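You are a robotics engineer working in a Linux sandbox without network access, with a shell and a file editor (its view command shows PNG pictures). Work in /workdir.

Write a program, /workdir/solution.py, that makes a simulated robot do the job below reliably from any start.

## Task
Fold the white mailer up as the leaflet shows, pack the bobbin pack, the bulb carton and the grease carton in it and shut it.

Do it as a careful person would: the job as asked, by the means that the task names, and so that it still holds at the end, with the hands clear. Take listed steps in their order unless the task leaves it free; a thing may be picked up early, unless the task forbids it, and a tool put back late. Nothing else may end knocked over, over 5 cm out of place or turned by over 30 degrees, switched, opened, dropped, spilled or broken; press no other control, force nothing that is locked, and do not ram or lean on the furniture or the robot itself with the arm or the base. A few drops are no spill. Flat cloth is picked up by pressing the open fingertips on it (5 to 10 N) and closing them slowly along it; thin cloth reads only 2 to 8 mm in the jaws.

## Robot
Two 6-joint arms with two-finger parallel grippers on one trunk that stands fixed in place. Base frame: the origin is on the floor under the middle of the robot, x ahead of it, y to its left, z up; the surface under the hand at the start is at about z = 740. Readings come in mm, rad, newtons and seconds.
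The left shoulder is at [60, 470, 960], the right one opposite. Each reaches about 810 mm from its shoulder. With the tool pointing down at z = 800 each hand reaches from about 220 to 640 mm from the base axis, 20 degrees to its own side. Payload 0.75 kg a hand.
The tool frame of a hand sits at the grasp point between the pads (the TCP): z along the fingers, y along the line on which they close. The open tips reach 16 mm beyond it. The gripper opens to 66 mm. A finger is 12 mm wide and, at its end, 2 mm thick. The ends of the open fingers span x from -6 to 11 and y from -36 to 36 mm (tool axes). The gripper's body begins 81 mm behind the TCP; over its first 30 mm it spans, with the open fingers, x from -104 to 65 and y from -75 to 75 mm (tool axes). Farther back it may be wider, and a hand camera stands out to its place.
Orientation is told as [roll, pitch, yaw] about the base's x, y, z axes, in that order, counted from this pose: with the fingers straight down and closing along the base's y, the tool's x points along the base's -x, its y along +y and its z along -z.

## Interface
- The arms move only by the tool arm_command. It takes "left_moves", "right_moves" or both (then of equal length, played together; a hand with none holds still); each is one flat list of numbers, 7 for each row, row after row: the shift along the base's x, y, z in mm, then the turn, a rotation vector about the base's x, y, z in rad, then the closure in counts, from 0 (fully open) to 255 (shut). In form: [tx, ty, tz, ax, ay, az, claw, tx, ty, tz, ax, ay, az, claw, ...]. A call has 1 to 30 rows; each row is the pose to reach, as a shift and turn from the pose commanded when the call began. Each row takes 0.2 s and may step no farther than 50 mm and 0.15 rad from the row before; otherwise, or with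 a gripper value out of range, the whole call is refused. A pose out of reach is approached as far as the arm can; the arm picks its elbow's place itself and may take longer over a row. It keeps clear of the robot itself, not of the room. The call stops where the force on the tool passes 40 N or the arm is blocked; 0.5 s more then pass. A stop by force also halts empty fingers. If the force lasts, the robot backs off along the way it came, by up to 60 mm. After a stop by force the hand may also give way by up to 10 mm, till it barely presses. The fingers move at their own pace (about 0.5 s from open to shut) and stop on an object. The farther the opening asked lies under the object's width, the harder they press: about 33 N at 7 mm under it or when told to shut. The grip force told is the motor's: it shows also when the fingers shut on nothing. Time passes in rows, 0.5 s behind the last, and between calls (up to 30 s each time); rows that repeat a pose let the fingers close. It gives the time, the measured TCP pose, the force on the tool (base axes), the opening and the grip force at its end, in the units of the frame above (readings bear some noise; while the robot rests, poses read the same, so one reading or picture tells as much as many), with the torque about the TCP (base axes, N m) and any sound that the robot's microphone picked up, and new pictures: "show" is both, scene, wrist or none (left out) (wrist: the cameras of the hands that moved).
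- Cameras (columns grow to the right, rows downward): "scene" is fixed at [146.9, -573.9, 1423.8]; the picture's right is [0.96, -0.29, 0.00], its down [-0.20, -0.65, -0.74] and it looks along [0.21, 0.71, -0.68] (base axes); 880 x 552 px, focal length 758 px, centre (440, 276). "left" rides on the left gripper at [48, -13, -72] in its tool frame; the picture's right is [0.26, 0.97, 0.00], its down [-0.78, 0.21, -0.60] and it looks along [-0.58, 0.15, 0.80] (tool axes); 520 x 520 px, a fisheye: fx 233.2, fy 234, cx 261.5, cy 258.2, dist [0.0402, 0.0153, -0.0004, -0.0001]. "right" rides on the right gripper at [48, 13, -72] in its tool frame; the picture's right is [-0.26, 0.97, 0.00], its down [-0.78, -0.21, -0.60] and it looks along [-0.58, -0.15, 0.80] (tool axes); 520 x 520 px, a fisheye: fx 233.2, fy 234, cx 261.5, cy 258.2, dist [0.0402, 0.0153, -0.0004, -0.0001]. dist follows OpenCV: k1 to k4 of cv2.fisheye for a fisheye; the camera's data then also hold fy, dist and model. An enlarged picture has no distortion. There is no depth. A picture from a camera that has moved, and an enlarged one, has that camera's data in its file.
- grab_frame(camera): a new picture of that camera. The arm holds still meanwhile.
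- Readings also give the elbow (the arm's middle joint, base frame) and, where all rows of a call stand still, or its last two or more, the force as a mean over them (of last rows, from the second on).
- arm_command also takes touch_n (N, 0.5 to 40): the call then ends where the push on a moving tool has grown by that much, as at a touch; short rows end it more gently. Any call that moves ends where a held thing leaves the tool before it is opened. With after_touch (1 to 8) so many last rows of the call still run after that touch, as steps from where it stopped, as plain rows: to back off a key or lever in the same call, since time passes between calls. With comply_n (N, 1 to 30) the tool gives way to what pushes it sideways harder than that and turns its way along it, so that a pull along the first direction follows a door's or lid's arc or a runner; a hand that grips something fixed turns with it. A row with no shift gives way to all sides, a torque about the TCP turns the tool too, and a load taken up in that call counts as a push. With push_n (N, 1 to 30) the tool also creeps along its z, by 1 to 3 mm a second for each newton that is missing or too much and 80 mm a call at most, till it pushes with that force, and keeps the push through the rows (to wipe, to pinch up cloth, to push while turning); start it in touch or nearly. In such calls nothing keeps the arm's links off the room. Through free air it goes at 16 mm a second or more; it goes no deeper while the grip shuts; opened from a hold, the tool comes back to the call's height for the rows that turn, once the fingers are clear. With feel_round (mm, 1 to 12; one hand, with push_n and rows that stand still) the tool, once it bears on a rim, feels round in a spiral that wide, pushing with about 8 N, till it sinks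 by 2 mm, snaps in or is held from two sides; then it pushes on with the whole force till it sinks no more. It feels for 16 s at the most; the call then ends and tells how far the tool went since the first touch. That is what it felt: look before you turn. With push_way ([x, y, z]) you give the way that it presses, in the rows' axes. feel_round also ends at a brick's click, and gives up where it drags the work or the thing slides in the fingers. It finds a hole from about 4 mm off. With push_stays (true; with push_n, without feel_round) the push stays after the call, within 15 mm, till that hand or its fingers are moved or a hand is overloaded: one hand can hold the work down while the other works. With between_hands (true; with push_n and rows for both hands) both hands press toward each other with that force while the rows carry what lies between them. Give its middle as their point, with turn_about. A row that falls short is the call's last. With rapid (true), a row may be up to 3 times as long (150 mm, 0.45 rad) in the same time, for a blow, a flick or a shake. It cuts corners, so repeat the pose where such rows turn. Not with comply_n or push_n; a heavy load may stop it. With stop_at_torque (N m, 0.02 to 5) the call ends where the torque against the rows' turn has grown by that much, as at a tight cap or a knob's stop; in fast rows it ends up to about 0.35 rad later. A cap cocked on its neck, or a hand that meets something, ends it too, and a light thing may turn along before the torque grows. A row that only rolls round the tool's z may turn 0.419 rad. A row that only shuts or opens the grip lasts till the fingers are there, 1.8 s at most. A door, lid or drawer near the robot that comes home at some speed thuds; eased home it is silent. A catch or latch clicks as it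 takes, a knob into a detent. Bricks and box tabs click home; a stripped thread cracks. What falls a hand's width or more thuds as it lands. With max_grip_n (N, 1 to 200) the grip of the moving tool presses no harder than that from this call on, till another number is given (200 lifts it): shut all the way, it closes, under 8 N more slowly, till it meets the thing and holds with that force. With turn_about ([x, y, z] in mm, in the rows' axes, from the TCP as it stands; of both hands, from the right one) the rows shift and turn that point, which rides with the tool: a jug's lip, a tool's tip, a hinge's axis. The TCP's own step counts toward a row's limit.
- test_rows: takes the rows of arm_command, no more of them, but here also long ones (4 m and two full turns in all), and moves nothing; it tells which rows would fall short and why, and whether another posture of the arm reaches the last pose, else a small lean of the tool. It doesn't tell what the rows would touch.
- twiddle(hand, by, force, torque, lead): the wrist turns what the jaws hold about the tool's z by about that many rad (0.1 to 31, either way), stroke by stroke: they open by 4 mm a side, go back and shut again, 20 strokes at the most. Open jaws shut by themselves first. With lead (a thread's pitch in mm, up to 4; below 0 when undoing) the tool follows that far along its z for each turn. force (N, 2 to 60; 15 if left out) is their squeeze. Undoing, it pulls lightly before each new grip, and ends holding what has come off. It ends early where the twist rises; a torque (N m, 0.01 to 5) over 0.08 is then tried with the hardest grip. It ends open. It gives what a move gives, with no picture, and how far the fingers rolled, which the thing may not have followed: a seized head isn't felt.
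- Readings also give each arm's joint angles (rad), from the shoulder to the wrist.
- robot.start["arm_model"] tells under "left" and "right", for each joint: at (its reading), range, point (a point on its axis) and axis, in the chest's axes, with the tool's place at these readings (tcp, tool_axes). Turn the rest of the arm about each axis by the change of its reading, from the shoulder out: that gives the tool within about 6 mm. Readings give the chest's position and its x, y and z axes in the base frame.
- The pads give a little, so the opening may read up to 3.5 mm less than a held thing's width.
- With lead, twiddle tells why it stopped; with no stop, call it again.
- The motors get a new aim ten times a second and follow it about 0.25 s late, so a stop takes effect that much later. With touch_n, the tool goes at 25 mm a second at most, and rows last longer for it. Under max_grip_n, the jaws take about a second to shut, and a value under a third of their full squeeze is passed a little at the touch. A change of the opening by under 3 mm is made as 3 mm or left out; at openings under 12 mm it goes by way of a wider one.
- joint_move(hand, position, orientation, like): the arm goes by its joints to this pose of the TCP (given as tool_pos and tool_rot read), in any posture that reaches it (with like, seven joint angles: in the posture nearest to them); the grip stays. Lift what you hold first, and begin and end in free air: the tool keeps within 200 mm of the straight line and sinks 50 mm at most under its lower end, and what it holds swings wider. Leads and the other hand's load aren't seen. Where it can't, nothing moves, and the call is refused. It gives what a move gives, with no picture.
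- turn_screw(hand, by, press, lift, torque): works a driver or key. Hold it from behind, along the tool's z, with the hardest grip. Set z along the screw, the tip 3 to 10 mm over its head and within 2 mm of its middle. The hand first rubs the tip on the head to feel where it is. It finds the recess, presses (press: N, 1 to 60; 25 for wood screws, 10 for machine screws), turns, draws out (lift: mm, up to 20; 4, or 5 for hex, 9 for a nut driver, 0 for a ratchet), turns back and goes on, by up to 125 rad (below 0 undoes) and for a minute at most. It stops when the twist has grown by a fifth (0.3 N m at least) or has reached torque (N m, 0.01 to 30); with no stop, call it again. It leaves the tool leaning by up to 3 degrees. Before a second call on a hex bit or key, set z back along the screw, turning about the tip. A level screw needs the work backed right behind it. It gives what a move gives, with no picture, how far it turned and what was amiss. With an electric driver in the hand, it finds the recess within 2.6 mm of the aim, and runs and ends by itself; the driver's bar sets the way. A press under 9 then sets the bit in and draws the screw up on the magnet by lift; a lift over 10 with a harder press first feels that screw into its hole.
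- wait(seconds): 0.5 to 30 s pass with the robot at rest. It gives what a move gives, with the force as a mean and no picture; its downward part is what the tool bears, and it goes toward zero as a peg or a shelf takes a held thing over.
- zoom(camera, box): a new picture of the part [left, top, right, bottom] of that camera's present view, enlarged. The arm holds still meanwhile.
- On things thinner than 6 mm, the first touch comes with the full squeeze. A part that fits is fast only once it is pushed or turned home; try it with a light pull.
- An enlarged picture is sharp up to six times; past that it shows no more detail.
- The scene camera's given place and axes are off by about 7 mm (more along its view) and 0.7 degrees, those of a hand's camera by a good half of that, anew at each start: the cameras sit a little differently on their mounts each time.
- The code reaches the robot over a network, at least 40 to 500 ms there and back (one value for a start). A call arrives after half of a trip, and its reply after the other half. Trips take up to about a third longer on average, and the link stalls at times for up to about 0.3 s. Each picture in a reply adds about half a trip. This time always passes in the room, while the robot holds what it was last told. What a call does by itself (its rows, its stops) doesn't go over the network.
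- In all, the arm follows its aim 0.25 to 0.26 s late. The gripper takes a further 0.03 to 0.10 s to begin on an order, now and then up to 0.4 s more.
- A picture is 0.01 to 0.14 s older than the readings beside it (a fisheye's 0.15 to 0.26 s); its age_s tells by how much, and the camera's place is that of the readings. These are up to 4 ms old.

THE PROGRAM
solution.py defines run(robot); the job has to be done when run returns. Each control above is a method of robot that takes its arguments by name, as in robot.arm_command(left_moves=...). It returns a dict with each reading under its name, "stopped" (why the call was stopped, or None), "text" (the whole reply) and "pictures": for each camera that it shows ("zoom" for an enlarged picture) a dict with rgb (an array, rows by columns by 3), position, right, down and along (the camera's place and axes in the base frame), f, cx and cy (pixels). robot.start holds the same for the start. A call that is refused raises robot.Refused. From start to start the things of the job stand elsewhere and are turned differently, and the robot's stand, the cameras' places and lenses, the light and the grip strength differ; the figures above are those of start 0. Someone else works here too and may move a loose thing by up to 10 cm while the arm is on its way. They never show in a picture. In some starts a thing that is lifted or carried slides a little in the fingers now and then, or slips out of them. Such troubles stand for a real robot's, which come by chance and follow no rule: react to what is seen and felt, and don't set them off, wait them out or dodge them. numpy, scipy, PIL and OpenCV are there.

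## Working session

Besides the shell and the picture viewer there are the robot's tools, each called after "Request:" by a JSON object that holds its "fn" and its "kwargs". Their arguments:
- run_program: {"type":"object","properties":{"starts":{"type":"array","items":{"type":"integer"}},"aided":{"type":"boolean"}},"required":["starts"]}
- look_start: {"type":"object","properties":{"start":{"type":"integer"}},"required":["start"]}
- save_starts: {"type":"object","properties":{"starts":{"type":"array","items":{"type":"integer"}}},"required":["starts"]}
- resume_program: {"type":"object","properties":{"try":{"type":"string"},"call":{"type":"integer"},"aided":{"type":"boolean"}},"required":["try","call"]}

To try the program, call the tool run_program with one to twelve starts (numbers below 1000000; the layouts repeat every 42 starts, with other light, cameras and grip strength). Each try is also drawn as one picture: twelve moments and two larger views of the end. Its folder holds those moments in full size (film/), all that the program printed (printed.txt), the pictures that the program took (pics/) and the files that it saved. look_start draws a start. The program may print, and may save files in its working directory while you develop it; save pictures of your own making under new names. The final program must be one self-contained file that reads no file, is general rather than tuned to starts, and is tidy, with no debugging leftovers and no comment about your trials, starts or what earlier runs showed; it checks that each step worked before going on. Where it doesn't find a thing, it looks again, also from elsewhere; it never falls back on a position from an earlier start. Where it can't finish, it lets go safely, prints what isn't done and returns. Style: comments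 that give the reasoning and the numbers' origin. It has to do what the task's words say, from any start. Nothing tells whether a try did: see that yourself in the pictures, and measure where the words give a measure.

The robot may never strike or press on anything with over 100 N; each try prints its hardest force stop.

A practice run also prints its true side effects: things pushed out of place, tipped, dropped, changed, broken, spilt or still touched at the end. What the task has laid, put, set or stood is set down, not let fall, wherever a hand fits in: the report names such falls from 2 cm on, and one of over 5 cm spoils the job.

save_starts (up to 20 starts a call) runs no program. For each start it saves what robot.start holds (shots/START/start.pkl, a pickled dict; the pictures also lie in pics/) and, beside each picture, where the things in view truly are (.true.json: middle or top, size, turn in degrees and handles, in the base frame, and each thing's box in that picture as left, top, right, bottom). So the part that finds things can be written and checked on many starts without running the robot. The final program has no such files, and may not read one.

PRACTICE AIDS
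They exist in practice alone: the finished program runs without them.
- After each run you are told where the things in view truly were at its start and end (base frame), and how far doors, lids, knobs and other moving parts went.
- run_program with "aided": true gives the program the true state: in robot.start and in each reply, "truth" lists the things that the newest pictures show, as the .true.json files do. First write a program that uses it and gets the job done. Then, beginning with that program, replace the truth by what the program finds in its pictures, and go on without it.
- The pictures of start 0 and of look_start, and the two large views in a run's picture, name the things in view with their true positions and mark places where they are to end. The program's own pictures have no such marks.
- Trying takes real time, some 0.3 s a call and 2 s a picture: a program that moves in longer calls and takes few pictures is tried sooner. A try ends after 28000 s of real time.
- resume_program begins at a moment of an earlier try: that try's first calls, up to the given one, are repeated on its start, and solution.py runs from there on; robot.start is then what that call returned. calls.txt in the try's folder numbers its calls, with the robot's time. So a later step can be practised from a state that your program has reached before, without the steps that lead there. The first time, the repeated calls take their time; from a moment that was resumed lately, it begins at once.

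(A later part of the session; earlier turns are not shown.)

View /workdir/tmp/m.png

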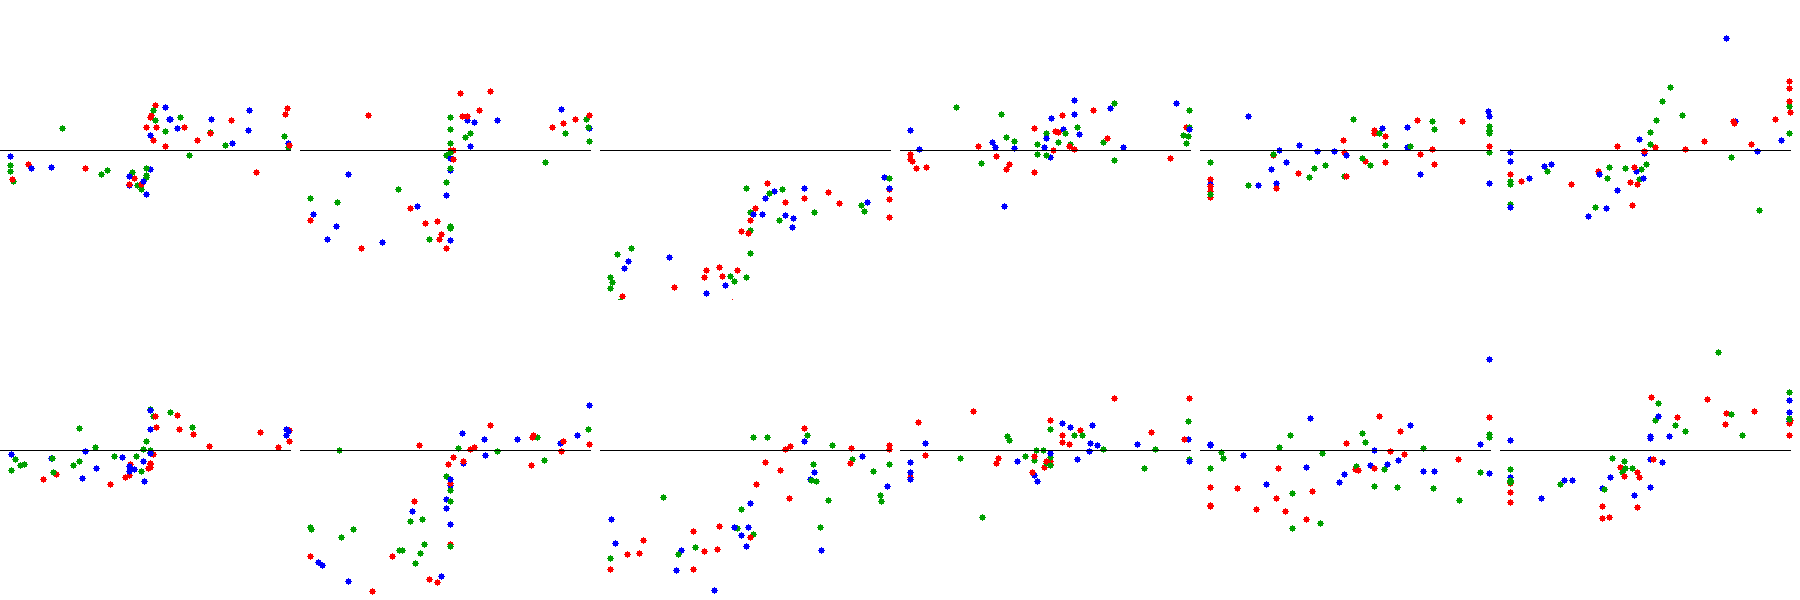

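```bash
cd /workdir; cat > dev/p1_core.py <<'E'
import cv2
import numpy as np
from scipy.ndimage import map_coordinates
from scipy.optimize import least_squares
from scipy.spatial.transform import Rotation

HANDS = ("left", "right")
X, Y, Z = np.eye(3)


# ---------------------------------------------------------------- geometry

def vec(*values):
    return np.array(values, float)


def unit(v):
    return np.asarray(v, float) / np.linalg.norm(v)


def turn(v):
    """Rotation matrix of a rotation vector (Rodrigues)."""
    angle = np.sqrt(v[0] * v[0] + v[1] * v[1] + v[2] * v[2])
    if angle < 1e-12:
        return np.eye(3)
    k = np.array([[0, -v[2], v[1]], [v[2], 0, -v[0]], [-v[1], v[0], 0]]) / angle
    return np.eye(3) + np.sin(angle) * k + (1 - np.cos(angle)) * (k @ k)


def about(axis, degrees):
    return turn(unit(axis) * np.radians(degrees))


def rotvec(matrix):
    return Rotation.from_matrix(matrix).as_rotvec()


def tool_axes(reading):
    """Columns: the tool's x, y, z for a [roll, pitch, yaw] reading."""
    return Rotation.from_euler("xyz", reading).as_matrix() @ np.diag([-1.0, 1.0, -1.0])


# ---------------------------------------------------------------- arms

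class Unfinished(Exception):
    """A step failed and could not be mended."""


JOINTS = [0, 1, 3, 4, 5, 6]      # the third of the seven readings is a dummy
TIP = vec(0, 0, 16)
SLACK = vec(3.5, 9, 8, 2, 2, 6) * 1e-3
SAG = vec(0, 1.0, 4.5, 15, 20, 20) * 1e-3


class Arm:
    """One arm: its chain, its calibration and what it was last told."""

    def __init__(self, name, start):
        model = start["arm_model"][name]
        chest = vec(*start["chest position"])
        self.name = name
        self.rest = vec(*model["at"])[JOINTS]
        self.limits = np.array(model["range"])[JOINTS]
        self.points = np.array(model["point"])[JOINTS] + chest
        self.axes = np.array([unit(model["axis"][j]) for j in JOINTS])
        self.tcp = vec(*model["tcp"]) + chest
        self.frame = Rotation.from_matrix(np.array(model["tool_axes"]).T).as_matrix()
        self.offsets = np.zeros(6)       # true joint angles less the readings
        self.mount = np.zeros(6)         # the camera's shift and turn, tool axes
        self.gap = start[name + "_grip_width"]
        self.q = self.rest.copy()
        self.read(start)
        self.lag = np.zeros(6)           # where in its slack each joint's command stands
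        self.order = self.q + self.sag(self.q)

    def chain(self, q):
        """Joint points, joint axes, TCP and tool axes at the angles q."""
        rot, shift = np.eye(3), np.zeros(3)
        points, axes = np.empty((6, 3)), np.empty((6, 3))
        for j in range(6):
            points[j], axes[j] = rot @ self.points[j] + shift, rot @ self.axes[j]
            rot = rot @ turn(self.axes[j] * (q[j] - self.rest[j]))
            shift = points[j] - rot @ self.points[j]
        return points, axes, rot @ self.tcp + shift, rot @ self.frame

    def solve(self, tcp, rot, q):
        """Joint angles near q for a TCP pose, or None."""
        for _ in range(40):
            points, axes, at, now = self.chain(q)
            miss = np.r_[(tcp - at) / 200, rotvec(rot @ now.T)]
            if np.abs(miss).max() < 2e-5:
                return q
            jac = np.vstack([np.cross(axes, at - points).T / 200, axes.T])
            step = np.linalg.solve(jac.T @ jac + 1e-6 * np.eye(6), jac.T @ miss)
            q = q + step * min(1, 0.3 / np.abs(step).max())
        return None

    def load(self, q):
        points, axes, tcp, rot = self.chain(q)
        masses = [(1, 0.79, points[1] + 0.75 * (points[2] - points[1])),
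                  (2, 0.32, (points[2] + points[3]) / 2), (3, 0.41, (points[3] + points[4]) / 2),
                  (5, 0.70, tcp + rot @ vec(-20, 0, -100))]
        return vec(*[sum(np.cross(at - points[j], vec(0, 0, -9.81e-3 * kg)) @ axes[j]
                         for last, kg, at in masses if last >= j) for j in range(6)])

    def sag(self, q):
        return -SAG * self.load(q)

    def read(self, reply):
        """Joint angles from the TCP reading, which is finer than their own."""
        coarse = vec(*reply[self.name + "_joint angles"])[JOINTS]
        points, axes, tcp, rot = self.chain(coarse)
        miss = vec(*reply[self.name + "_tool_pos"]) - tcp
        jac = np.cross(axes, tcp - points).T
        self.q = coarse + jac.T @ np.linalg.solve(jac @ jac.T + 100 * np.eye(3), miss)
        self.width = reply[self.name + "_grip_width"]
        self.force = vec(*reply[self.name + "_wrist_force"])

    def pose(self, q=None):
        """True place of the fingertips and true tool axes."""
        _, _, tcp, rot = self.chain((self.q if q is None else q) + self.offsets)
        return tcp + rot @ TIP, rot

    def angles(self, tip, rot, near):
        """Joint readings that put the fingertips there."""
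        q = self.solve(tip - rot @ TIP, rot, near + self.offsets)
        if q is None:
            raise Unfinished(f"the {self.name} arm cannot reach {np.round(tip)}")
        return q - self.offsets
E
cat > dev/e4.py <<'E'
import pickle
np.set_printoptions(precision=1, suppress=True, linewidth=160)
def run(robot):
    A={h:Arm(h,robot.start) for h in HANDS}; rng=np.random.default_rng(3); LOG=[]
    for big in range(8):
        cmd={}
        for h,s in(('left',1),('right',-1)):
            e=[rng.uniform(-.4,.4),rng.uniform(-.3,.5),rng.uniform(-1.2,1.2)-s*.6]; p=vec(rng.uniform(260,420),s*rng.uniform(110,330),rng.uniform(800,920))
            try: r=robot.joint_move(hand=h,position=list(p),orientation=e)
            except robot.Refused as x: print(x); return
            cmd[h]=(p,tool_axes(e))
        for h in HANDS: A[h].read(r)
        qc={h:A[h].solve(*cmd[h],A[h].q) for h in HANDS}
        for k in range(24):
            if k%4==0: d={h:rng.choice([-1,1],6)*rng.uniform(.5,1,6)*vec(8,10,10,15,15,20)*1e-3 for h in HANDS}
            if k%8==4: d={h:-d0[h] for h in HANDS}
            d0=d; n=[1,1,3,6][big%4]; a={}
            for h in HANDS:
                qc[h]=qc[h]+d[h]*(1 if n==1 else 1.5); _,_,p,R=A[h].chain(qc[h]); dp=p-cmd[h][0]; w=rotvec(R@cmd[h][1].T); cmd[h]=(p,R)
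                a[h+'_moves']=[float(x) for i in range(1,n+1) for x in(*(dp*i/n),*(w*i/n),0)]
            r=robot.arm_command(**a)
            for h in HANDS:
                q0=A[h].q; A[h].read(r); LOG.append((big,k,h,qc[h],A[h].q,q0,A[h].load(A[h].q),d[h],np.r_[r[h+'_wrist_force'],r[h+'_torque']]))
    pickle.dump(LOG,open('log.pkl','wb'))
E
cat dev/p1_core.py dev/e4.py > solution.py
```

```text
(no output)
```

Request:
{"fn": "run_program", "kwargs": {"starts": [3], "aided": true}}

```text
start 3: the program ran to its end; ended at 285 s after 208 calls; force stops 0; side effects: none; picture: runs/009_start3/film.png
truly, at the start (base frame, mm): white mailer middle [432.0, 289.0, 741.0], turned -109.0 degrees; bobbin pack middle [311.0, -22.0, 748.0], turned -13.0 degrees; white mailer inside top [436.0, 287.0, 743.0], turned -109.0 degrees; bulb carton middle [613.0, -46.0, 753.0], turned 23.0 degrees; grease carton middle [428.0, -44.0, 750.0], turned -49.0 degrees; white mailer front wall middle [357.0, 315.0, 741.0], turned to 0.0 degrees (shut 90.0, open 0.0); white mailer left front ear middle [391.0, 412.0, 741.0], turned to -0.0 degrees (shut 90.0, open 0.0); white mailer right front ear middle [324.0, 217.0, 741.0], turned to -0.0 degrees (shut 90.0, open 0.0); white mailer left outer wall middle [468.0, 393.0, 741.0], turned to -0.0 degrees (shut 90.0, open 0.0); white mailer right outer wall middle [397.0, 185.0, 741.0], turned to -0.0 degrees (shut 90.0, open 0.0); white mailer left wall top middle [478.0, 421.0, 741.0], turned to 0.0 degrees (shut 90.0, open 0.0); white mailer back wall middle [509.0, 262.0, 741.0], turned to -0.0 degrees (shut 90.0, open 0.0); white mailer right wall top middle [387.0, 156.0, 741.0], turned to 0.0 degrees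 (shut 90.0, open 0.0); white mailer left inner wall middle [487.0, 449.0, 741.0], turned to 0.0 degrees (shut 90.0, open 0.0); white mailer left back ear middle [541.0, 361.0, 741.0], turned to 0.0 degrees (shut 90.0, open 0.0); white mailer right inner wall middle [377.0, 129.0, 741.0], turned to 0.0 degrees (shut 90.0, open 0.0)
truly, at the end (base frame, mm): white mailer middle [432.0, 289.0, 741.0], turned -109.0 degrees; bobbin pack middle [311.0, -22.0, 748.0], turned -13.0 degrees; white mailer inside top [436.0, 287.0, 743.0], turned -109.0 degrees; bulb carton middle [613.0, -46.0, 753.0], turned 23.0 degrees; grease carton middle [428.0, -44.0, 750.0], turned -49.0 degrees; white mailer right wall top middle [387.0, 156.0, 741.0], turned to 0.0 degrees (shut 90.0, open 0.0); white mailer right inner wall middle [377.0, 129.0, 741.0], turned to 0.0 degrees (shut 90.0, open 0.0); white mailer right outer wall middle [397.0, 185.0, 741.0], turned to -0.0 degrees (shut 90.0, open 0.0); white mailer right back ear middle [474.0, 165.0, 741.0], turned to 0.0 degrees (shut 90.0, open 0.0); white mailer right front ear middle [324.0, 217.0, 741.0], turned to -0.0 degrees (shut 90.0, open 0.0); white mailer right lid wing middle [555.0, 150.0, 741.0], turned to 0.0 degrees (shut 90.0, open 0.0); white mailer back wall middle [509.0, 262.0, 741.0], turned to -0.0 degrees (shut 90.0, open 0.0); white mailer front wall middle [357.0, 315.0, 741.0], turned to 0.0 degrees (shut 90.0, open 0.0); white mailer lid middle [583.0, 237.0, 741.0], turned to -0.0 degrees (shut 90.0, open 0.0); white mailer tuck flap middle [654.0, 212.0, 741.0], turned to -0.0 degrees (shut 90.0, open 0.0); white mailer left back ear middle [541.0, 361.0, 741.0], turned to 0.0 degrees (shut 90.0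, open 0.0)
truly, parts that move: white mailer front wall turns from 90 (shut) to 0 (open) degrees: 0 at the start, 0 to 0 on the way, 0 at the end; white mailer left front ear turns from 90 (shut) to 0 (open) degrees: -0 at the start, -0 to -0 on the way, -0 at the end; white mailer right front ear turns from 90 (shut) to 0 (open) degrees: -0 at the start, -0 to -0 on the way, -0 at the end; white mailer left outer wall turns from 90 (shut) to 0 (open) degrees: -0 at the start, -0 to -0 on the way, -0 at the end; white mailer right outer wall turns from 90 (shut) to 0 (open) degrees: -0 at the start, -0 to -0 on the way, -0 at the end; white mailer left wall top turns from 90 (shut) to 0 (open) degrees: 0 at the start, 0 to 0 on the way, 0 at the end; white mailer back wall turns from 90 (shut) to 0 (open) degrees: -0 at the start, -0 to -0 on the way, -0 at the end; white mailer right wall top turns from 90 (shut) to 0 (open) degrees: 0 at the start, 0 to 0 on the way, 0 at the end
```

```bash
cd /workdir; cat > tmp/fr2.py <<'E'
import pickle,numpy as np,cv2,glob
np.set_printoptions(precision=2, suppress=True, linewidth=160)
L=pickle.load(open(sorted(glob.glob('runs/*/log.pkl'))[-1],'rb'))
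im=np.full((900,1950,3),255,'u1')
for hi,h in enumerate(('left','right')):
    S=[l for l in L if l[2]==h]; e=np.array([l[3]-l[4] for l in S])*1e3; g=np.array([l[6] for l in S]); s=np.sign([l[7] for l in S]); k=np.array([l[1] for l in S])
    m=k%4>=2
    for j in range(6):
        B=np.c_[s[:,j],g[:,j],np.ones(len(k))]; x=np.linalg.lstsq(B[m],e[m,j],rcond=None)[0]; print(h,j,x,(e[m,j]-B[m]@x).std().round(2))
        for i in range(len(S)):
            cv2.circle(im,(10*i+10,int(75+150*j-e[i,j]*3)),3,[(0,0,255),(255,0,0)][hi],-1 if s[i,j]>0 else 1)
        cv2.line(im,(0,75+150*j),(1950,75+150*j),(0,0,0))
cv2.imwrite('tmp/m.png',im)
E
python3 tmp/fr2.py
```

```text
left 0 [4.17 0.   0.16] 2.06
left 1 [ 9.98 -2.74 -0.46] 3.22
left 2 [ 7.3  -0.26 -7.11] 2.72
left 3 [  2.04 -12.76   0.51] 3.63
left 4 [  2.48 -10.49  -0.37] 3.21
left 5 [  5.38 -15.72   0.04] 4.42
right 0 [ 5.22  0.   -0.15] 2.17
right 1 [10.12 -2.52 -1.5 ] 2.79
right 2 [ 6.48 -3.01  0.15] 3.18
right 3 [  3.03 -10.38  -0.16] 3.47
right 4 [  1.79 -12.68   0.64] 3.44
right 5 [  6.02 -12.48  -0.23] 4.78
```

View /workdir/tmp/m.png

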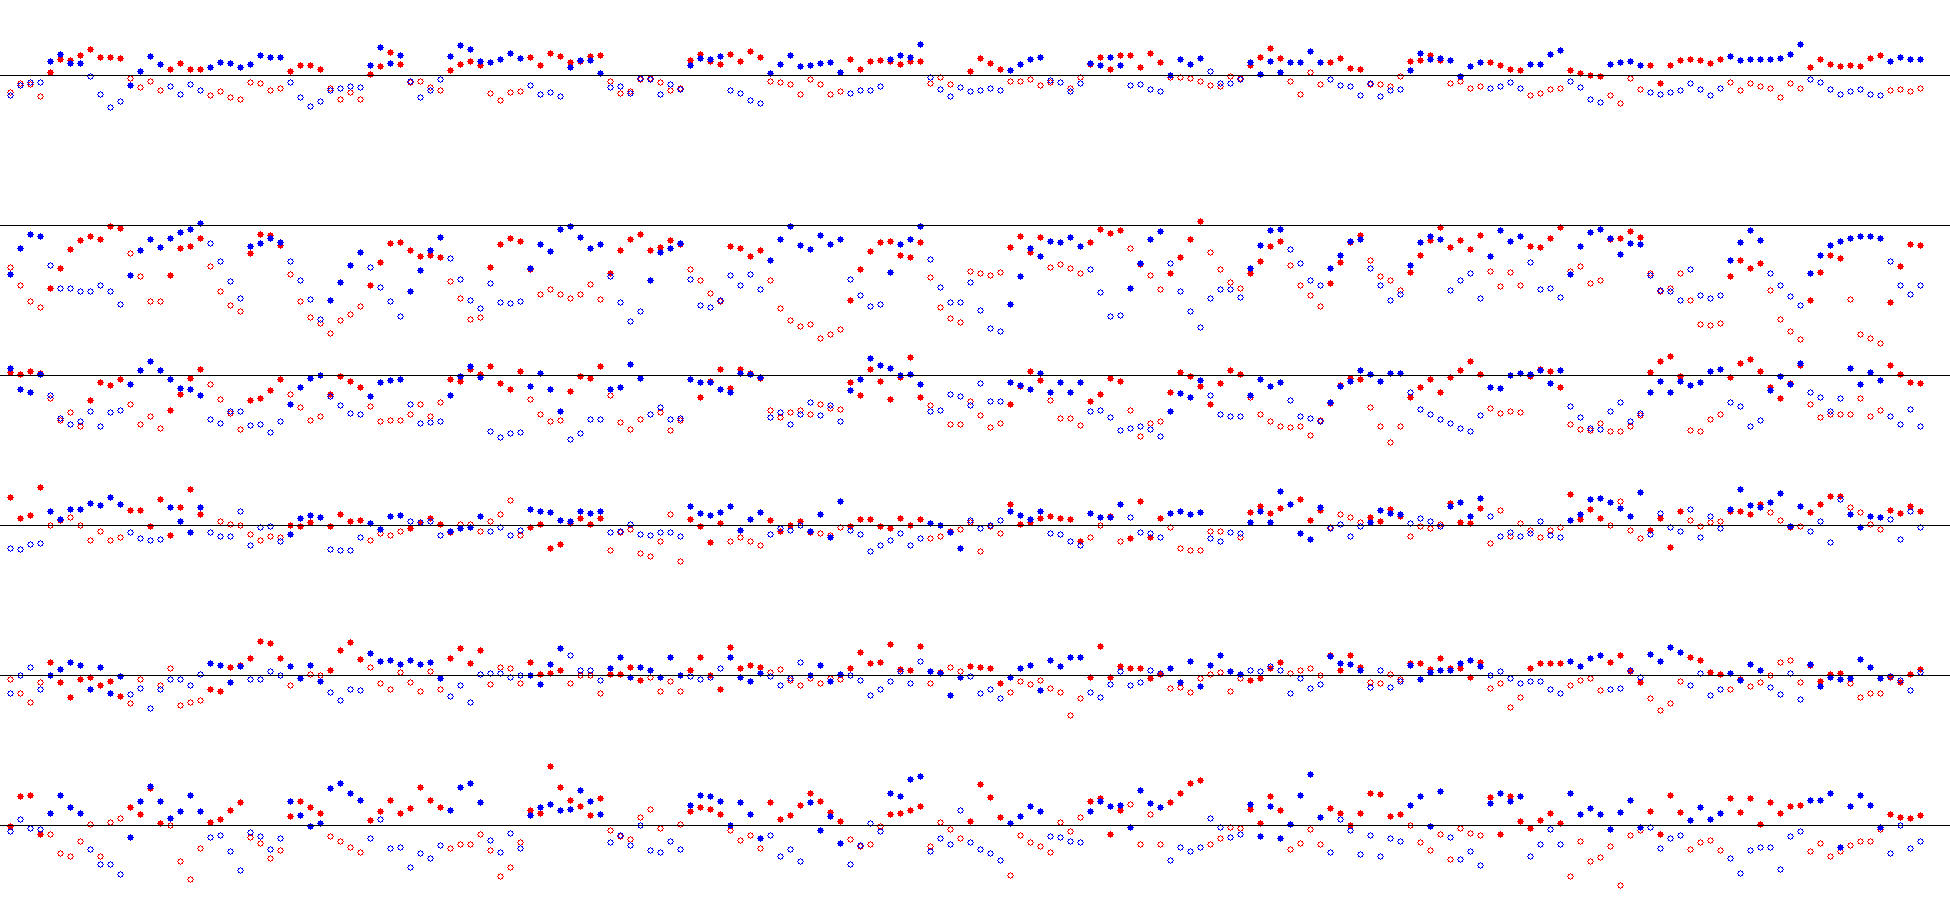

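```bash
cd /workdir; python3 - <<'E'
s=open('dev/p1_core.py').read()
s=s.replace("SLACK = vec(3.5, 9, 8, 2, 2, 6) * 1e-3","SLACK = vec(4.5, 10, 7, 2.5, 2, 5.5) * 1e-3")
s=s.replace("SAG = vec(0, 1.0, 4.5, 15, 20, 20) * 1e-3","SAG = vec(0, 2.75, 2.9, 11.5, 11.5, 14) * 1e-3")
s=s.replace("""        self.order = self.q + self.sag(self.q)
""","""        self.order = self.q + self.sag(self.q)
        self.aim = self.q.copy()         # where the last path was to end
        picture = start["pictures"][name]
        _, _, tcp, rot = self.chain(self.q)
        self.lens = (rot.T @ (picture["position"] - tcp), rot.T @ camera_axes(picture))
""")
s=s.replace('''# ---------------------------------------------------------------- arms
''','''def camera_axes(picture):
    axes = np.column_stack([picture[k] for k in ("right", "down", "along")])
    return Rotation.from_matrix(axes).as_matrix()


def pointing(way, side):
    """Tool axes with the fingers along `way` and the camera toward `side`."""
    z = unit(way)
    x = unit(side - z * (z @ side))
    return np.column_stack([x, np.cross(z, x), z])


# ---------------------------------------------------------------- arms
''')
s+='''
    def camera(self, q, offsets=None, mount=None):
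        """True place and axes of the hand's camera."""
        offsets = self.offsets if offsets is None else offsets
        mount = self.mount if mount is None else mount
        _, _, tcp, rot = self.chain(q + offsets)
        return tcp + rot @ (self.lens[0] + mount[:3]), rot @ turn(mount[3:]) @ self.lens[1]

    def rows(self, angles, gaps):
        """Rows of one call that lead the joints through `angles`."""
        _, _, tcp0, rot0 = self.chain(self.order)
        rows = []
        for q, gap in zip(angles, gaps):
            self.lag = np.clip(self.lag + 8 * (q - self.aim), -SLACK, SLACK)
            self.aim, self.gap = q, gap
            self.order = q + self.sag(q) + self.lag
            _, _, tcp, rot = self.chain(self.order)
            claw = np.clip(255 * (1 - gap / 66), 0, 255)
            rows += [*(tcp - tcp0), *rotvec(rot @ rot0.T), round(claw)]
        return [float(v) for v in rows]

    def take_stock(self, before):
        """After a free move: the command is whatever explains the readings."""
        moved = self.q - before
        lag = np.clip(self.order - self.sag(self.q) - self.q, -SLACK, SLACK)
        driven = (np.abs(moved) > 3e-3) & (np.abs(self.lag) >= SLACK)
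        self.lag = np.where(driven, self.lag, lag)
        self.aim = self.q.copy()
        self.order = self.q + self.sag(self.q) + self.lag


class Rig:
    """Both arms, moved along paths of (fingertip place, tool axes, gap)."""

    def __init__(self, robot):
        self.robot = robot
        self.arms = {name: Arm(name, robot.start) for name in HANDS}
        self.reply = robot.start

    def note(self, reply):
        self.reply = reply
        for arm in self.arms.values():
            arm.read(reply)

    def plan(self, paths, pace):
        """Cut the paths into rows of at most `pace` mm; hands keep in step."""
        plans = {name: ([], []) for name in paths}
        last = {name: (*self.arms[name].pose(self.arms[name].aim), self.arms[name].gap) for name in paths}
        for k in range(max(map(len, paths.values()))):
            goals = {name: path[min(k, len(path) - 1)] for name, path in paths.items()}
            swings = {name: rotvec(goals[name][1] @ last[name][1].T) for name in paths}
            count = max(max(np.linalg.norm(goals[name][0] - last[name][0]) / pace,
                            np.linalg.norm(swings[name]) / min(0.11, pace / 100)) for name in paths)
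            count = max(1, int(np.ceil(count)))
            for name, (angles, gaps) in plans.items():
                arm, (tip, rot, gap), goal = self.arms[name], last[name], goals[name]
                for t in np.arange(1, count + 1) / count:
                    near = angles[-1] if angles else arm.aim
                    q = arm.angles(tip + t * (goal[0] - tip), turn(t * swings[name]) @ rot, near)
                    if np.abs(q - near).max() > 0.7 or (q < arm.limits[:, 0]).any() or (q > arm.limits[:, 1]).any():
                        raise Unfinished(f"the {name} arm's joints do not allow the way to {np.round(goal[0])}")
                    angles.append(q)
                    gaps.append(gap + t * (goal[2] - gap))
            last = goals
        return plans

    def move(self, pace=35, batch=30, pressing=(), **options):
        """Follow left= and right= paths, correcting after each `batch` rows."""
        paths = {name: options.pop(name) for name in HANDS if name in options}
        paths = {name: path if isinstance(path, list) else [path] for name, path in paths.items()}
        plans = self.plan(paths, pace)
        for first in range(0, len(next(iter(plans.values()))[0]), batch):
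            part = slice(first, first + batch)
            before = {name: self.arms[name].q for name in plans}
            rows = {name + "_moves": self.arms[name].rows(angles[part], gaps[part])
                    for name, (angles, gaps) in plans.items()}
            self.note(self.robot.arm_command(**rows, **options))
            stopped = self.reply["stopped"] or "out of reach" in self.reply["text"]
            for name in plans:
                if stopped or name not in pressing:
                    self.arms[name].take_stock(before[name])
            if stopped:
                return False
        return True

    def settle(self, within=0.8, tries=4, **goals):
        """Nudge the hands onto their goals."""
        for _ in range(tries):
            off = {name: goal for name, goal in goals.items()
                   if np.linalg.norm(self.arms[name].pose()[0] - goal[0]) > within}
            if not off:
                break
            self.move(**off)

    def joint_move(self, name, goal, like=None):
        arm = self.arms[name]
        q = arm.angles(goal[0], goal[1], arm.q if like is None else like)
        order = q + arm.sag(q)
        _, _, tcp, rot = arm.chain(order)
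        angles = Rotation.from_matrix(rot @ np.diag([-1.0, 1.0, -1.0])).as_euler("xyz")
        before = arm.q
        self.note(self.robot.joint_move(hand=name, position=tcp.tolist(), orientation=angles.tolist(),
                                        like=np.insert(order, 2, 0).tolist()))
        arm.order, arm.lag = order, np.zeros(6)
        arm.take_stock(before)

    def look(self, name):
        self.note(self.robot.grab_frame(camera=name))
        return View(self.reply["pictures"][name], self.arms.get(name))
'''
open('dev/p1_core.py','w').write(s)
E
cat > dev/p2_vision.py <<'E'


# ---------------------------------------------------------------- seeing

TABLE = 740.0
CARD = 3.0


class View:
    """A picture together with the camera that took it."""

    def __init__(self, picture, arm=None):
        self.picture, self.arm = picture, arm
        self.rgb = picture["rgb"].astype(np.float32)
        self.q = None if arm is None else arm.q.copy()
        self.width = None if arm is None else arm.width

    def camera(self):
        if self.arm is None:
            return self.picture["position"], camera_axes(self.picture)
        return self.arm.camera(self.q)

    def project(self, points, camera=None):
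        place, axes = self.camera() if camera is None else camera
        p, local = self.picture, (points - place) @ axes
        if p.get("model") == "fisheye":
            radius = np.hypot(local[..., 0], local[..., 1]) + 1e-9
            angle = np.arctan2(radius, local[..., 2])
            scale = angle * np.polyval([*p["dist"][::-1], 1], angle ** 2) / radius
        else:
            scale = 1 / np.maximum(local[..., 2], 1e-3)
        return np.stack([p["cx"] + p["f"] * scale * local[..., 0],
                         p["cy"] + p.get("fy", p["f"]) * scale * local[..., 1]], -1)

    def sample(self, channel, pixels):
        return map_coordinates(self.rgb[..., channel], [pixels[..., 1], pixels[..., 0]], order=1)


RIM = [[(11, -106), (80, -106)],
       [(81, -104.2), (104.5, -102.2), (129.3, -88), (129.3, -60)],
       [(137, -51.2), (193.4, -47.6), (193.4, -40)], [(193.4, -16), (193.4, 16)],
       [(193.4, 40), (193.4, 47.6), (137, 51.2)],
       [(129.3, 60), (129.3, 88), (104.5, 102.2), (81, 104.2)],
       [(115.7, 156), (115.7, 189.4), (73, 204.2)], [(67.3, 213), (67.3, 238)], [(48, 258), (0, 258)]]
SLOTS = [[(74.3, y), (74.3, y + 22.5), (78.5, y + 22.5), (78.5, y), (74.3, y)] for y in (17, -39.5)]


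def rim_points(lines, step=4):
    """Points along the right half's lines and their mirror images, with outward normals."""
    points, normals = [], []
    for line in lines:
        for a, b in zip(np.array(line, float), np.array(line[1:], float)):
            count, way = max(1, int(np.linalg.norm(b - a) / step)), unit(b - a)
            for t in (np.arange(count) + 0.5) / count:
                x, y = a + t * (b - a)
                points += [(x, y, CARD), (-x, y, CARD)]
                normals += [(way[1], -way[0], 0), (-way[1], -way[0], 0)]
    return np.array(points), np.array(normals)


class Site:
    """Where the mailer's bottom lies: x to its right, y toward its lid, z up from the table."""

    def __init__(self, x, y, yaw):
        self.values = vec(x, y, yaw)
        self.origin, self.rot = vec(x, y, TABLE), turn(Z * yaw)

    def world(self, points):
        return np.asarray(points, float) @ self.rot.T + self.origin

    def local(self, points):
        return (points - self.origin) @ self.rot

    def goal(self, tip, rot, gap):
        return self.world(tip), self.rot @ rot, gap


def find_edges(view, camera, points, normals, reach, holes=False):
    """Seek the step from white card to table across each point's edge."""
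    pixels = view.project(points, camera)
    along = view.project(points + 0.5 * np.cross(normals, Z), camera) - pixels
    across = np.stack([-along[:, 1], along[:, 0]], 1) / np.linalg.norm(along, axis=1)[:, None]
    across *= np.sign(((view.project(points + 0.5 * normals, camera) - pixels) * across).sum(1))[:, None]
    steps = np.arange(-reach - 3, reach + 3.01, 0.5)
    lines = pixels[:, None] + steps[None, :, None] * across[:, None]
    blue, red = view.sample(2, lines), view.sample(0, lines)
    drop, fits = np.zeros_like(blue), np.zeros(blue.shape, bool)
    drop[:, 2:-2] = blue[:, :-4] - blue[:, 4:]
    fits[:, 6:-6] = (blue[:, :-12] > 110) & ((red[:, 12:] > 70) | holes)
    best = (drop * fits * np.exp(-0.5 * (steps / reach) ** 2)).argmax(1).clip(1, len(steps) - 2)
    rows = np.arange(len(best))
    a, b, c = drop[rows, best - 1], drop[rows, best], drop[rows, best + 1]
    shift = steps[best] + 0.5 * np.clip(0.5 * (a - c) / np.minimum(a - 2 * b + c, -1e-6), -1, 1)
    found = fits[rows, best] & (b > 20)
    if view.arm is not None:
        found &= np.hypot(*(pixels - 260).T) < 255
    return found, (pixels + across * shift[:, None])[found], across[found]


def match_blank(view, site, reaches=(28, 20, 12, 8, 5, 3, 3)):
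    """Pair the flat blank's rim with edges in the picture, letting the camera give way."""
    place, axes = view.camera()
    rim, slots = rim_points(RIM), rim_points(SLOTS)
    points, normals = np.vstack([rim[0], slots[0]]), np.vstack([rim[1], slots[1]])
    holes = np.arange(len(points)) >= len(rim[0])
    change = np.zeros(6)
    for reach in reaches:
        used = ~holes | (reach <= 5)
        world = site.world(points[used])
        camera = place + change[:3], turn(change[3:]) @ axes
        found, pixels, across = find_edges(view, camera, world, normals[used] @ site.rot.T, reach, holes[used, None])

        def misses(c):
            seen = view.project(world[found], (place + c[:3], turn(c[3:]) @ axes))
            return np.r_[((seen - pixels) * across).sum(1), c[:3] / 30, c[3:] / 0.2]

        change = least_squares(misses, change, loss="cauchy", f_scale=max(reach / 4, 0.5),
                               x_scale=[1, 1, 1, 0.005, 0.005, 0.005]).x
    good = np.abs(misses(change)[:-6]) < 0.8
    if good.sum() < 70 or good.mean() < 0.7:
        return None
    return view, points[found][good], pixels[good], across[good]


def calibrate(arms, sites, matches):
    """Fit joint offsets, camera mounts and the blank's sites to all matches (site number, match)."""
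    spread = np.tile(np.r_[np.radians([2, 1.5, 1.5, 4, 4, 4]), [3] * 3, np.radians([0.4] * 3)], 2)

    def misses(v):
        out = [v[:24] / spread]
        for number, (view, points, pixels, across) in matches:
            own = v[12 * HANDS.index(view.arm.name):][:12]
            camera = view.arm.camera(view.q, own[:6], own[6:])
            seen = view.project(Site(*v[24 + 3 * number:][:3]).world(points), camera)
            out.append(((seen - pixels) * across).sum(1) * 0.7)
        return np.concatenate(out)

    first = np.concatenate([np.r_[arms[n].offsets, arms[n].mount] for n in HANDS] + [s.values for s in sites])
    fit = least_squares(misses, first, x_scale=np.r_[spread, np.tile([3, 3, 0.02], len(sites))])
    for k, name in enumerate(HANDS):
        arms[name].offsets, arms[name].mount = fit.x[12 * k:][:6], fit.x[12 * k + 6:][:6]
    return [Site(*values) for values in fit.x[24:].reshape(-1, 3)], np.sqrt(np.mean(fit.fun[24:] ** 2)) / 0.7
E
cat > dev/dbg.py <<'E'


import pickle, os, sys
np.set_printoptions(precision=1, suppress=True, linewidth=160)
def true(reply,name):
    for t in reply.get('truth') or []:
        if t['name']==name: return t
def true_site(reply):
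    t=true(reply,'white mailer')
    return t and Site(*t['centre'][:2],np.radians(t['yaw']))
SHORT=lambda n:''.join({'left':'L','right':'R'}.get(w,w[:3].capitalize()) for w in n.split()[2:] if w!='wall')
def angles(reply):
    m=true(reply,'white mailer')
    s=f"[{m['centre']} {m['yaw']:.0f} t{m['tilt']}] " if m else ''
    return s+' '.join(f"{SHORT(t['name'])}={t['now']:.0f}" for t in sorted(reply.get('truth') or [],key=lambda t:t['name']) if 'now' in t and abs(t['now'])>1.5)
def save_state(rig,fn,**extra):
    pickle.dump(dict(arms={n:dict(a.__dict__) for n,a in rig.arms.items()},**extra),open(fn,'wb'))
def load_rig(robot,fn):
    d=pickle.load(open(fn,'rb')); rig=Rig.__new__(Rig); rig.robot=robot; rig.reply=robot.start; rig.arms={}
    for n,v in d['arms'].items():
        a=Arm.__new__(Arm); a.__dict__.update(v); rig.arms[n]=a
    return rig,d
E
cat > dev/e5.py <<'E'
def run(robot):
    rig=Rig(robot); site=true_site(robot.start); M=[]
    park={'left':(vec(300,380,950),pointing(-Z,-X),66),'right':(vec(300,-330,950),pointing(-Z,-X),66)}
    for name,s in(('left',1),('right',-1)):
        o=HANDS[1-HANDS.index(name)]; rig.move(**{o:park[o]})
        for (dx,dy,z),lean,roll in [((0,90,120),(0,0),0),((-20,110,90),(.35,0),50),((30,110,90),(-.35,0.0),110),((0,60,80),(0,.2),60),((30,130,90),(-.2,-.3),-30),((0,120,110),(.3,-.25),-70)]:
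            p=vec(site.origin[0]+dx,s*dy+site.origin[1]-(40 if s<0 else 60),TABLE+z)
            g=(p,pointing(vec(lean[0],-s*(lean[1]+(.2 if s<0 else 0)),-1),about(Z,-s*roll)@-X),66)
            rig.move(**{name:g}); v=rig.look(name); m=match_blank(v,site)
            print(name,rig.arms[name].pose()[0]-p,rig.arms[name].q,m and len(m[1]))
            if m: M.append((0,m))
    (site,),rms=calibrate(rig.arms,[site],M)
    print(site.values,np.degrees(site.values[2]),rms)
    for a in rig.arms.values(): print(np.degrees(a.offsets),a.mount[:3],np.degrees(a.mount[3:]))
    rig.move(right=(site.world([200,0,120]),pointing(-Z,-X),0))
    rig.move(left=(site.world([-40,0,80]),pointing(-Z,-X),0))
    rig.look('left');rig.look('right')
    save_state(rig,'st.pkl',site=site.values)
    pickle.dump([(m[0].arm.name,m[0].q,m[0].picture,m[1:]) for _,m in M],open('views.pkl','wb'))
E
cat > b.sh <<'E'
#!/bin/bash
cd /workdir; cat dev/p[0-9]_*.py dev/dbg.py "$@" > solution.py; python3 -c "import ast;ast.parse(open('solution.py').read())"; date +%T
E
chmod +x b.sh; ./b.sh dev/e5.py
```

```text
23:00:08
```

Request:
{"fn": "run_program", "kwargs": {"starts": [39], "aided": true}}

```text
start 39: the program crashed; ended at 3 s after 3 calls; force stops 0; side effects: none; picture: runs/010_start39/film.png
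truly, at the start (base frame, mm): white mailer middle [320.0, 115.0, 741.0], turned -90.0 degrees; bobbin pack middle [511.0, -94.0, 748.0], turned -104.0 degrees; white mailer inside top [324.0, 115.0, 743.0], turned -90.0 degrees; bulb carton middle [423.0, -125.0, 753.0], turned 169.0 degrees; grease carton middle [324.0, -195.0, 750.0], turned -52.0 degrees; white mailer left back ear middle [399.0, 219.0, 741.0], turned to 0.0 degrees (shut 90.0, open 0.0); white mailer back wall middle [400.0, 115.0, 741.0], turned to -0.0 degrees (shut 90.0, open 0.0); white mailer left outer wall middle [319.0, 225.0, 741.0], turned to -0.0 degrees (shut 90.0, open 0.0); white mailer left lid wing middle [480.0, 207.0, 741.0], turned to 0.0 degrees (shut 90.0, open 0.0); white mailer left wall top middle [319.0, 255.0, 741.0], turned to 0.0 degrees (shut 90.0, open 0.0); white mailer lid middle [479.0, 115.0, 741.0], turned to -0.0 degrees (shut 90.0, open 0.0); white mailer left inner wall middle [319.0, 284.0, 741.0], turned to 0.0 degrees (shut 90.0, open 0.0); white mailer left front ear middle [240.0, 218.0, 741.0], turned to -0.0 degrees (shut 90.0, open 0.0); white mailer front wall middle [239.0, 115.0, 741.0], turned to -0.0 degrees (shut 90.0, open 0.0); white mailer right back ear middle [399.0, 12.0, 741.0], turned to 0.0 degrees (shut 90.0, open 0.0); white mailer right lid wing middle [480.0, 24.0, 741.0], turned to 0.0 degrees (shut 90.0, open 0.0)
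truly, at the end (base frame, mm): white mailer middle [320.0, 115.0, 741.0], turned -90.0 degrees; bobbin pack middle [511.0, -94.0, 748.0], turned -104.0 degrees; white mailer inside top [324.0, 115.0, 743.0], turned -90.0 degrees; bulb carton middle [423.0, -125.0, 753.0], turned 169.0 degrees; grease carton middle [324.0, -195.0, 750.0], turned -52.0 degrees; white mailer left outer wall middle [319.0, 225.0, 741.0], turned to -0.0 degrees (shut 90.0, open 0.0); white mailer front wall middle [239.0, 115.0, 741.0], turned to -0.0 degrees (shut 90.0, open 0.0); white mailer back wall middle [400.0, 115.0, 741.0], turned to -0.0 degrees (shut 90.0, open 0.0); white mailer left front ear middle [240.0, 218.0, 741.0], turned to -0.0 degrees (shut 90.0, open 0.0); white mailer left back ear middle [399.0, 219.0, 741.0], turned to 0.0 degrees (shut 90.0, open 0.0); white mailer left wall top middle [319.0, 255.0, 741.0], turned to 0.0 degrees (shut 90.0, open 0.0); white mailer right outer wall middle [320.0, 5.0, 741.0], turned to -0.0 degrees (shut 90.0, open 0.0); white mailer left inner wall middle [319.0, 284.0, 741.0], turned to 0.0 degrees (shut 90.0, open 0.0); white mailer right front ear middle [241.0, 12.0, 741.0], turned to -0.0 degrees (shut 90.0, open 0.0); white mailer right back ear middle [399.0, 12.0, 741.0], turned to 0.0 degrees (shut 90.0, open 0.0); white mailer lid middle [479.0, 115.0, 741.0], turned to -0.0 degrees (shut 90.0, open 0.0)
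truly, parts that move: white mailer left back ear turns from 90 (shut) to 0 (open) degrees: 0 at the start, 0 to 0 on the way, 0 at the end; white mailer back wall turns from 90 (shut) to 0 (open) degrees: -0 at the start, -0 to -0 on the way, -0 at the end; white mailer left outer wall turns from 90 (shut) to 0 (open) degrees: -0 at the start, -0 to -0 on the way, -0 at the end; white mailer left lid wing turns from 90 (shut) to 0 (open) degrees: 0 at the start, 0 to 0 on the way, 0 at the end; white mailer left wall top turns from 90 (shut) to 0 (open) degrees: 0 at the start, 0 to 0 on the way, 0 at the end; white mailer lid turns from 90 (shut) to 0 (open) degrees: -0 at the start, -0 to -0 on the way, -0 at the end; white mailer left inner wall turns from 90 (shut) to 0 (open) degrees: 0 at the start, 0 to 0 on the way, 0 at the end; white mailer left front ear turns from 90 (shut) to 0 (open) degrees: -0 at the start, -0 to -0 on the way, -0 at the end
Traceback (most recent call last):
  File "solution.py", line 427, in run
    rig.move(**{name:g}); v=rig.look(name); m=match_blank(v,site)
                            ~~~~~~~~^^^^^^
  File "solution.py", line 253, in look
    self.note(self.robot.grab_frame(camera=name))
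    ~~~~~~~~~^^^^^^^^^^^^^^^^^^^^^^^^^^^^^^^^^^^^
  File "solution.py", line 188, in note
    arm.read(reply)
    ~~~~~~~~^^^^^^^
  File "solution.py", line 127, in read
    coarse = vec(*reply[self.name + "_joint angles"])[JOINTS]
                  ~~~~~^^^^^^^^^^^^^^^^^^^^^^^^^^^^^
KeyError: 'left_joint angles'
```

```bash
cd /workdir; python3 - <<'E'
s=open('dev/p1_core.py').read()
s=s.replace('''        self.note(self.robot.grab_frame(camera=name))
        return View(self.reply["pictures"][name], self.arms.get(name))
''','''        self.seen = self.robot.grab_frame(camera=name)
        return View(self.seen["pictures"][name], self.arms.get(name))
''')
open('dev/p1_core.py','w').write(s)
s=open('dev/p2_vision.py').read()
s=s.replace('''        self.q = None if arm is None else arm.q.copy()
        self.width = None if arm is None else arm.width
''','''        if arm is not None:
            rot = camera_axes(picture) @ arm.lens[1].T
            q = arm.solve(picture["position"] - rot @ arm.lens[0], rot, arm.q)
            self.q, self.width = arm.q.copy() if q is None else q, arm.width
''')
open('dev/p2_vision.py','w').write(s)
E
./b.sh dev/e5.py
```

```text
23:00:49
```

Request:
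{"fn": "run_program", "kwargs": {"starts": [39], "aided": true}}

```text
start 39: the program ran to its end; ended at 47 s after 30 calls; force stops 0; side effects: none; picture: runs/011_start39/film.png
truly, at the start (base frame, mm): white mailer middle [320.0, 115.0, 741.0], turned -90.0 degrees; bobbin pack middle [511.0, -94.0, 748.0], turned -104.0 degrees; white mailer inside top [324.0, 115.0, 743.0], turned -90.0 degrees; bulb carton middle [423.0, -125.0, 753.0], turned 169.0 degrees; grease carton middle [324.0, -195.0, 750.0], turned -52.0 degrees; white mailer left back ear middle [399.0, 219.0, 741.0], turned to 0.0 degrees (shut 90.0, open 0.0); white mailer back wall middle [400.0, 115.0, 741.0], turned to -0.0 degrees (shut 90.0, open 0.0); white mailer left outer wall middle [319.0, 225.0, 741.0], turned to -0.0 degrees (shut 90.0, open 0.0); white mailer left lid wing middle [480.0, 207.0, 741.0], turned to 0.0 degrees (shut 90.0, open 0.0); white mailer left wall top middle [319.0, 255.0, 741.0], turned to 0.0 degrees (shut 90.0, open 0.0); white mailer lid middle [479.0, 115.0, 741.0], turned to -0.0 degrees (shut 90.0, open 0.0); white mailer left inner wall middle [319.0, 284.0, 741.0], turned to 0.0 degrees (shut 90.0, open 0.0); white mailer left front ear middle [240.0, 218.0, 741.0], turned to -0.0 degrees (shut 90.0, open 0.0); white mailer front wall middle [239.0, 115.0, 741.0], turned to -0.0 degrees (shut 90.0, open 0.0); white mailer right back ear middle [399.0, 12.0, 741.0], turned to 0.0 degrees (shut 90.0, open 0.0); white mailer right lid wing middle [480.0, 24.0, 741.0], turned to 0.0 degrees (shut 90.0, open 0.0)
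truly, at the end (base frame, mm): white mailer middle [320.0, 115.0, 741.0], turned -90.0 degrees; bobbin pack middle [511.0, -94.0, 748.0], turned -104.0 degrees; white mailer inside top [324.0, 115.0, 743.0], turned -90.0 degrees; bulb carton middle [423.0, -125.0, 753.0], turned 169.0 degrees; grease carton middle [324.0, -195.0, 750.0], turned -52.0 degrees; white mailer left outer wall middle [319.0, 225.0, 741.0], turned to -0.0 degrees (shut 90.0, open 0.0); white mailer back wall middle [400.0, 115.0, 741.0], turned to -0.0 degrees (shut 90.0, open 0.0); white mailer front wall middle [239.0, 115.0, 741.0], turned to -0.0 degrees (shut 90.0, open 0.0); white mailer left wall top middle [319.0, 255.0, 741.0], turned to 0.0 degrees (shut 90.0, open 0.0); white mailer right inner wall middle [320.0, -54.0, 741.0], turned to 0.0 degrees (shut 90.0, open 0.0); white mailer left back ear middle [399.0, 219.0, 741.0], turned to 0.0 degrees (shut 90.0, open 0.0); white mailer left front ear middle [240.0, 218.0, 741.0], turned to -0.0 degrees (shut 90.0, open 0.0); white mailer right wall top middle [320.0, -25.0, 741.0], turned to 0.0 degrees (shut 90.0, open 0.0); white mailer left inner wall middle [319.0, 284.0, 741.0], turned to 0.0 degrees (shut 90.0, open 0.0); white mailer right outer wall middle [320.0, 5.0, 741.0], turned to -0.0 degrees (shut 90.0, open 0.0); white mailer right back ear middle [399.0, 12.0, 741.0], turned to 0.0 degrees (shut 90.0, open 0.0)
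truly, parts that move: white mailer left back ear turns from 90 (shut) to 0 (open) degrees: 0 at the start, 0 to 0 on the way, 0 at the end; white mailer back wall turns from 90 (shut) to 0 (open) degrees: -0 at the start, -0 to -0 on the way, -0 at the end; white mailer left outer wall turns from 90 (shut) to 0 (open) degrees: -0 at the start, -0 to -0 on the way, -0 at the end; white mailer left lid wing turns from 90 (shut) to 0 (open) degrees: 0 at the start, 0 to 0 on the way, 0 at the end; white mailer left wall top turns from 90 (shut) to 0 (open) degrees: 0 at the start, 0 to 0 on the way, 0 at the end; white mailer lid turns from 90 (shut) to 0 (open) degrees: -0 at the start, -0 to -0 on the way, -0 at the end; white mailer left inner wall turns from 90 (shut) to 0 (open) degrees: 0 at the start, 0 to 0 on the way, 0 at the end; white mailer left front ear turns from 90 (shut) to 0 (open) degrees: -0 at the start, -0 to -0 on the way, -0 at the end
left [-1.1 -2.2  1.9] [0.9 0.3 1.7 0.  1.1 0.9] 222
left [-0.3  1.1 -2.5] [ 1.1  0.2  2.1 -0.5  0.7  0.5] 187
left [ 0.1  2.1 -1.1] [ 0.7  0.6  1.5  0.2  1.3 -1.3] 197
left [ 1.2 -2.5  0.1] [ 0.9  0.4  1.8  0.2  0.8 -0.3] 174
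left [-0.4  2.6  1. ] [ 0.8  0.6  1.5 -0.1  1.4  1.4] 121
left [-1.5 -1.  -0.2] [ 1.   0.3  1.9 -0.4  1.1  2.5] 145
right [-4.  -2.7 -0.7] [1.  0.5 1.4 0.1 1.  1. ] 212
right [ 2.9  1.7 -1.7] [ 1.2  0.5  1.7 -0.4  0.7  0.5] 219
right [ 0.3 -0.9  2.4] [ 0.8  0.8  1.1  0.4  1.3 -1.2] 265
right [-1.   1.3 -2.7] [ 1.   0.6  1.5  0.3  0.8 -0.2] 211
right [ 1.3 -1.9  2.2] [0.9 0.8 1.  0.1 1.5 1.4] 77
right [-0.3  1.6 -1.9] [ 1.1  0.6  1.5 -0.3  1.1  2.5] 103
[320.7 116.1  -1.6] -89.59562077975326 0.6338903677193927
[-0.   0.2 -0.  -0.   0.1  0.2] [-2.7 -2.1 -5.5] [ 0.1 -0.2  0. ]
[-1.3 -0.3  0.2  4.5 -0.9  0.4] [-2.4  2.6  6.8] [ 0.2 -0.5 -0. ]
```

```bash
cd /workdir; cp runs/011_start39/st.pkl dev/st39.pkl; cat > dev/e6.py <<'E'
def run(robot):
    rig,d=load_rig(robot,'/workdir/dev/st39.pkl'); site=Site(*d['site']); L,R=rig.arms['left'],rig.arms['right']
    def rep(tag,h='right'):
        a=rig.arms[h]; print(tag,site.local(a.pose()[0]),a.force,angles(rig.reply))
    RL=pointing(vec(.3,0,-1),-Y)
    rig.move(left=site.goal([-10,80,20],RL,0))
    rig.move(left=site.goal([-10,80,-10],RL,0),pace=4,touch_n=3); rep('touch','left')
    p=site.local(L.pose()[0]); rig.move(left=site.goal(p-[0,0,3],RL,0),pressing=['left']); rep('press','left')
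    RR=pointing(vec(-.7,0,-1),-Y)
    rig.move(right=[site.goal([150,75,60],RR,0),site.goal([137,75,15],RR,0)])
    rig.move(right=site.goal([137,75,-10],RR,0),pace=4,touch_n=2); rep('touch')
    z0=site.local(R.pose()[0])[2]; rig.look('right')
    for x in (134,132,130.5,129):
        rig.move(right=site.goal([x,75,z0+.3],RR,0)); rep('in')
    rig.look('right'); rig.look('scene')
    def at(a,r): 
        a=np.radians(a); return site.goal([80+r*np.cos(a),75,z0+r*np.sin(a)],RR,0)
    for a in (3,6,10,15,20,30):
        rig.move(right=at(a,49-a*.2),pace=3); rep(a)
    rig.look('right')
    for top in (45,70,90):
        rig.move(right=[at(a,40) for a in range(30,top+1,5)],pace=5); rep(top)
        rig.move(right=[at(a,40) for a in range(top,14,-5)],pace=5); rep('back')
    rig.look('right'); rig.look('scene')
E
./b.sh dev/e6.py
```

```text
23:02:23
```

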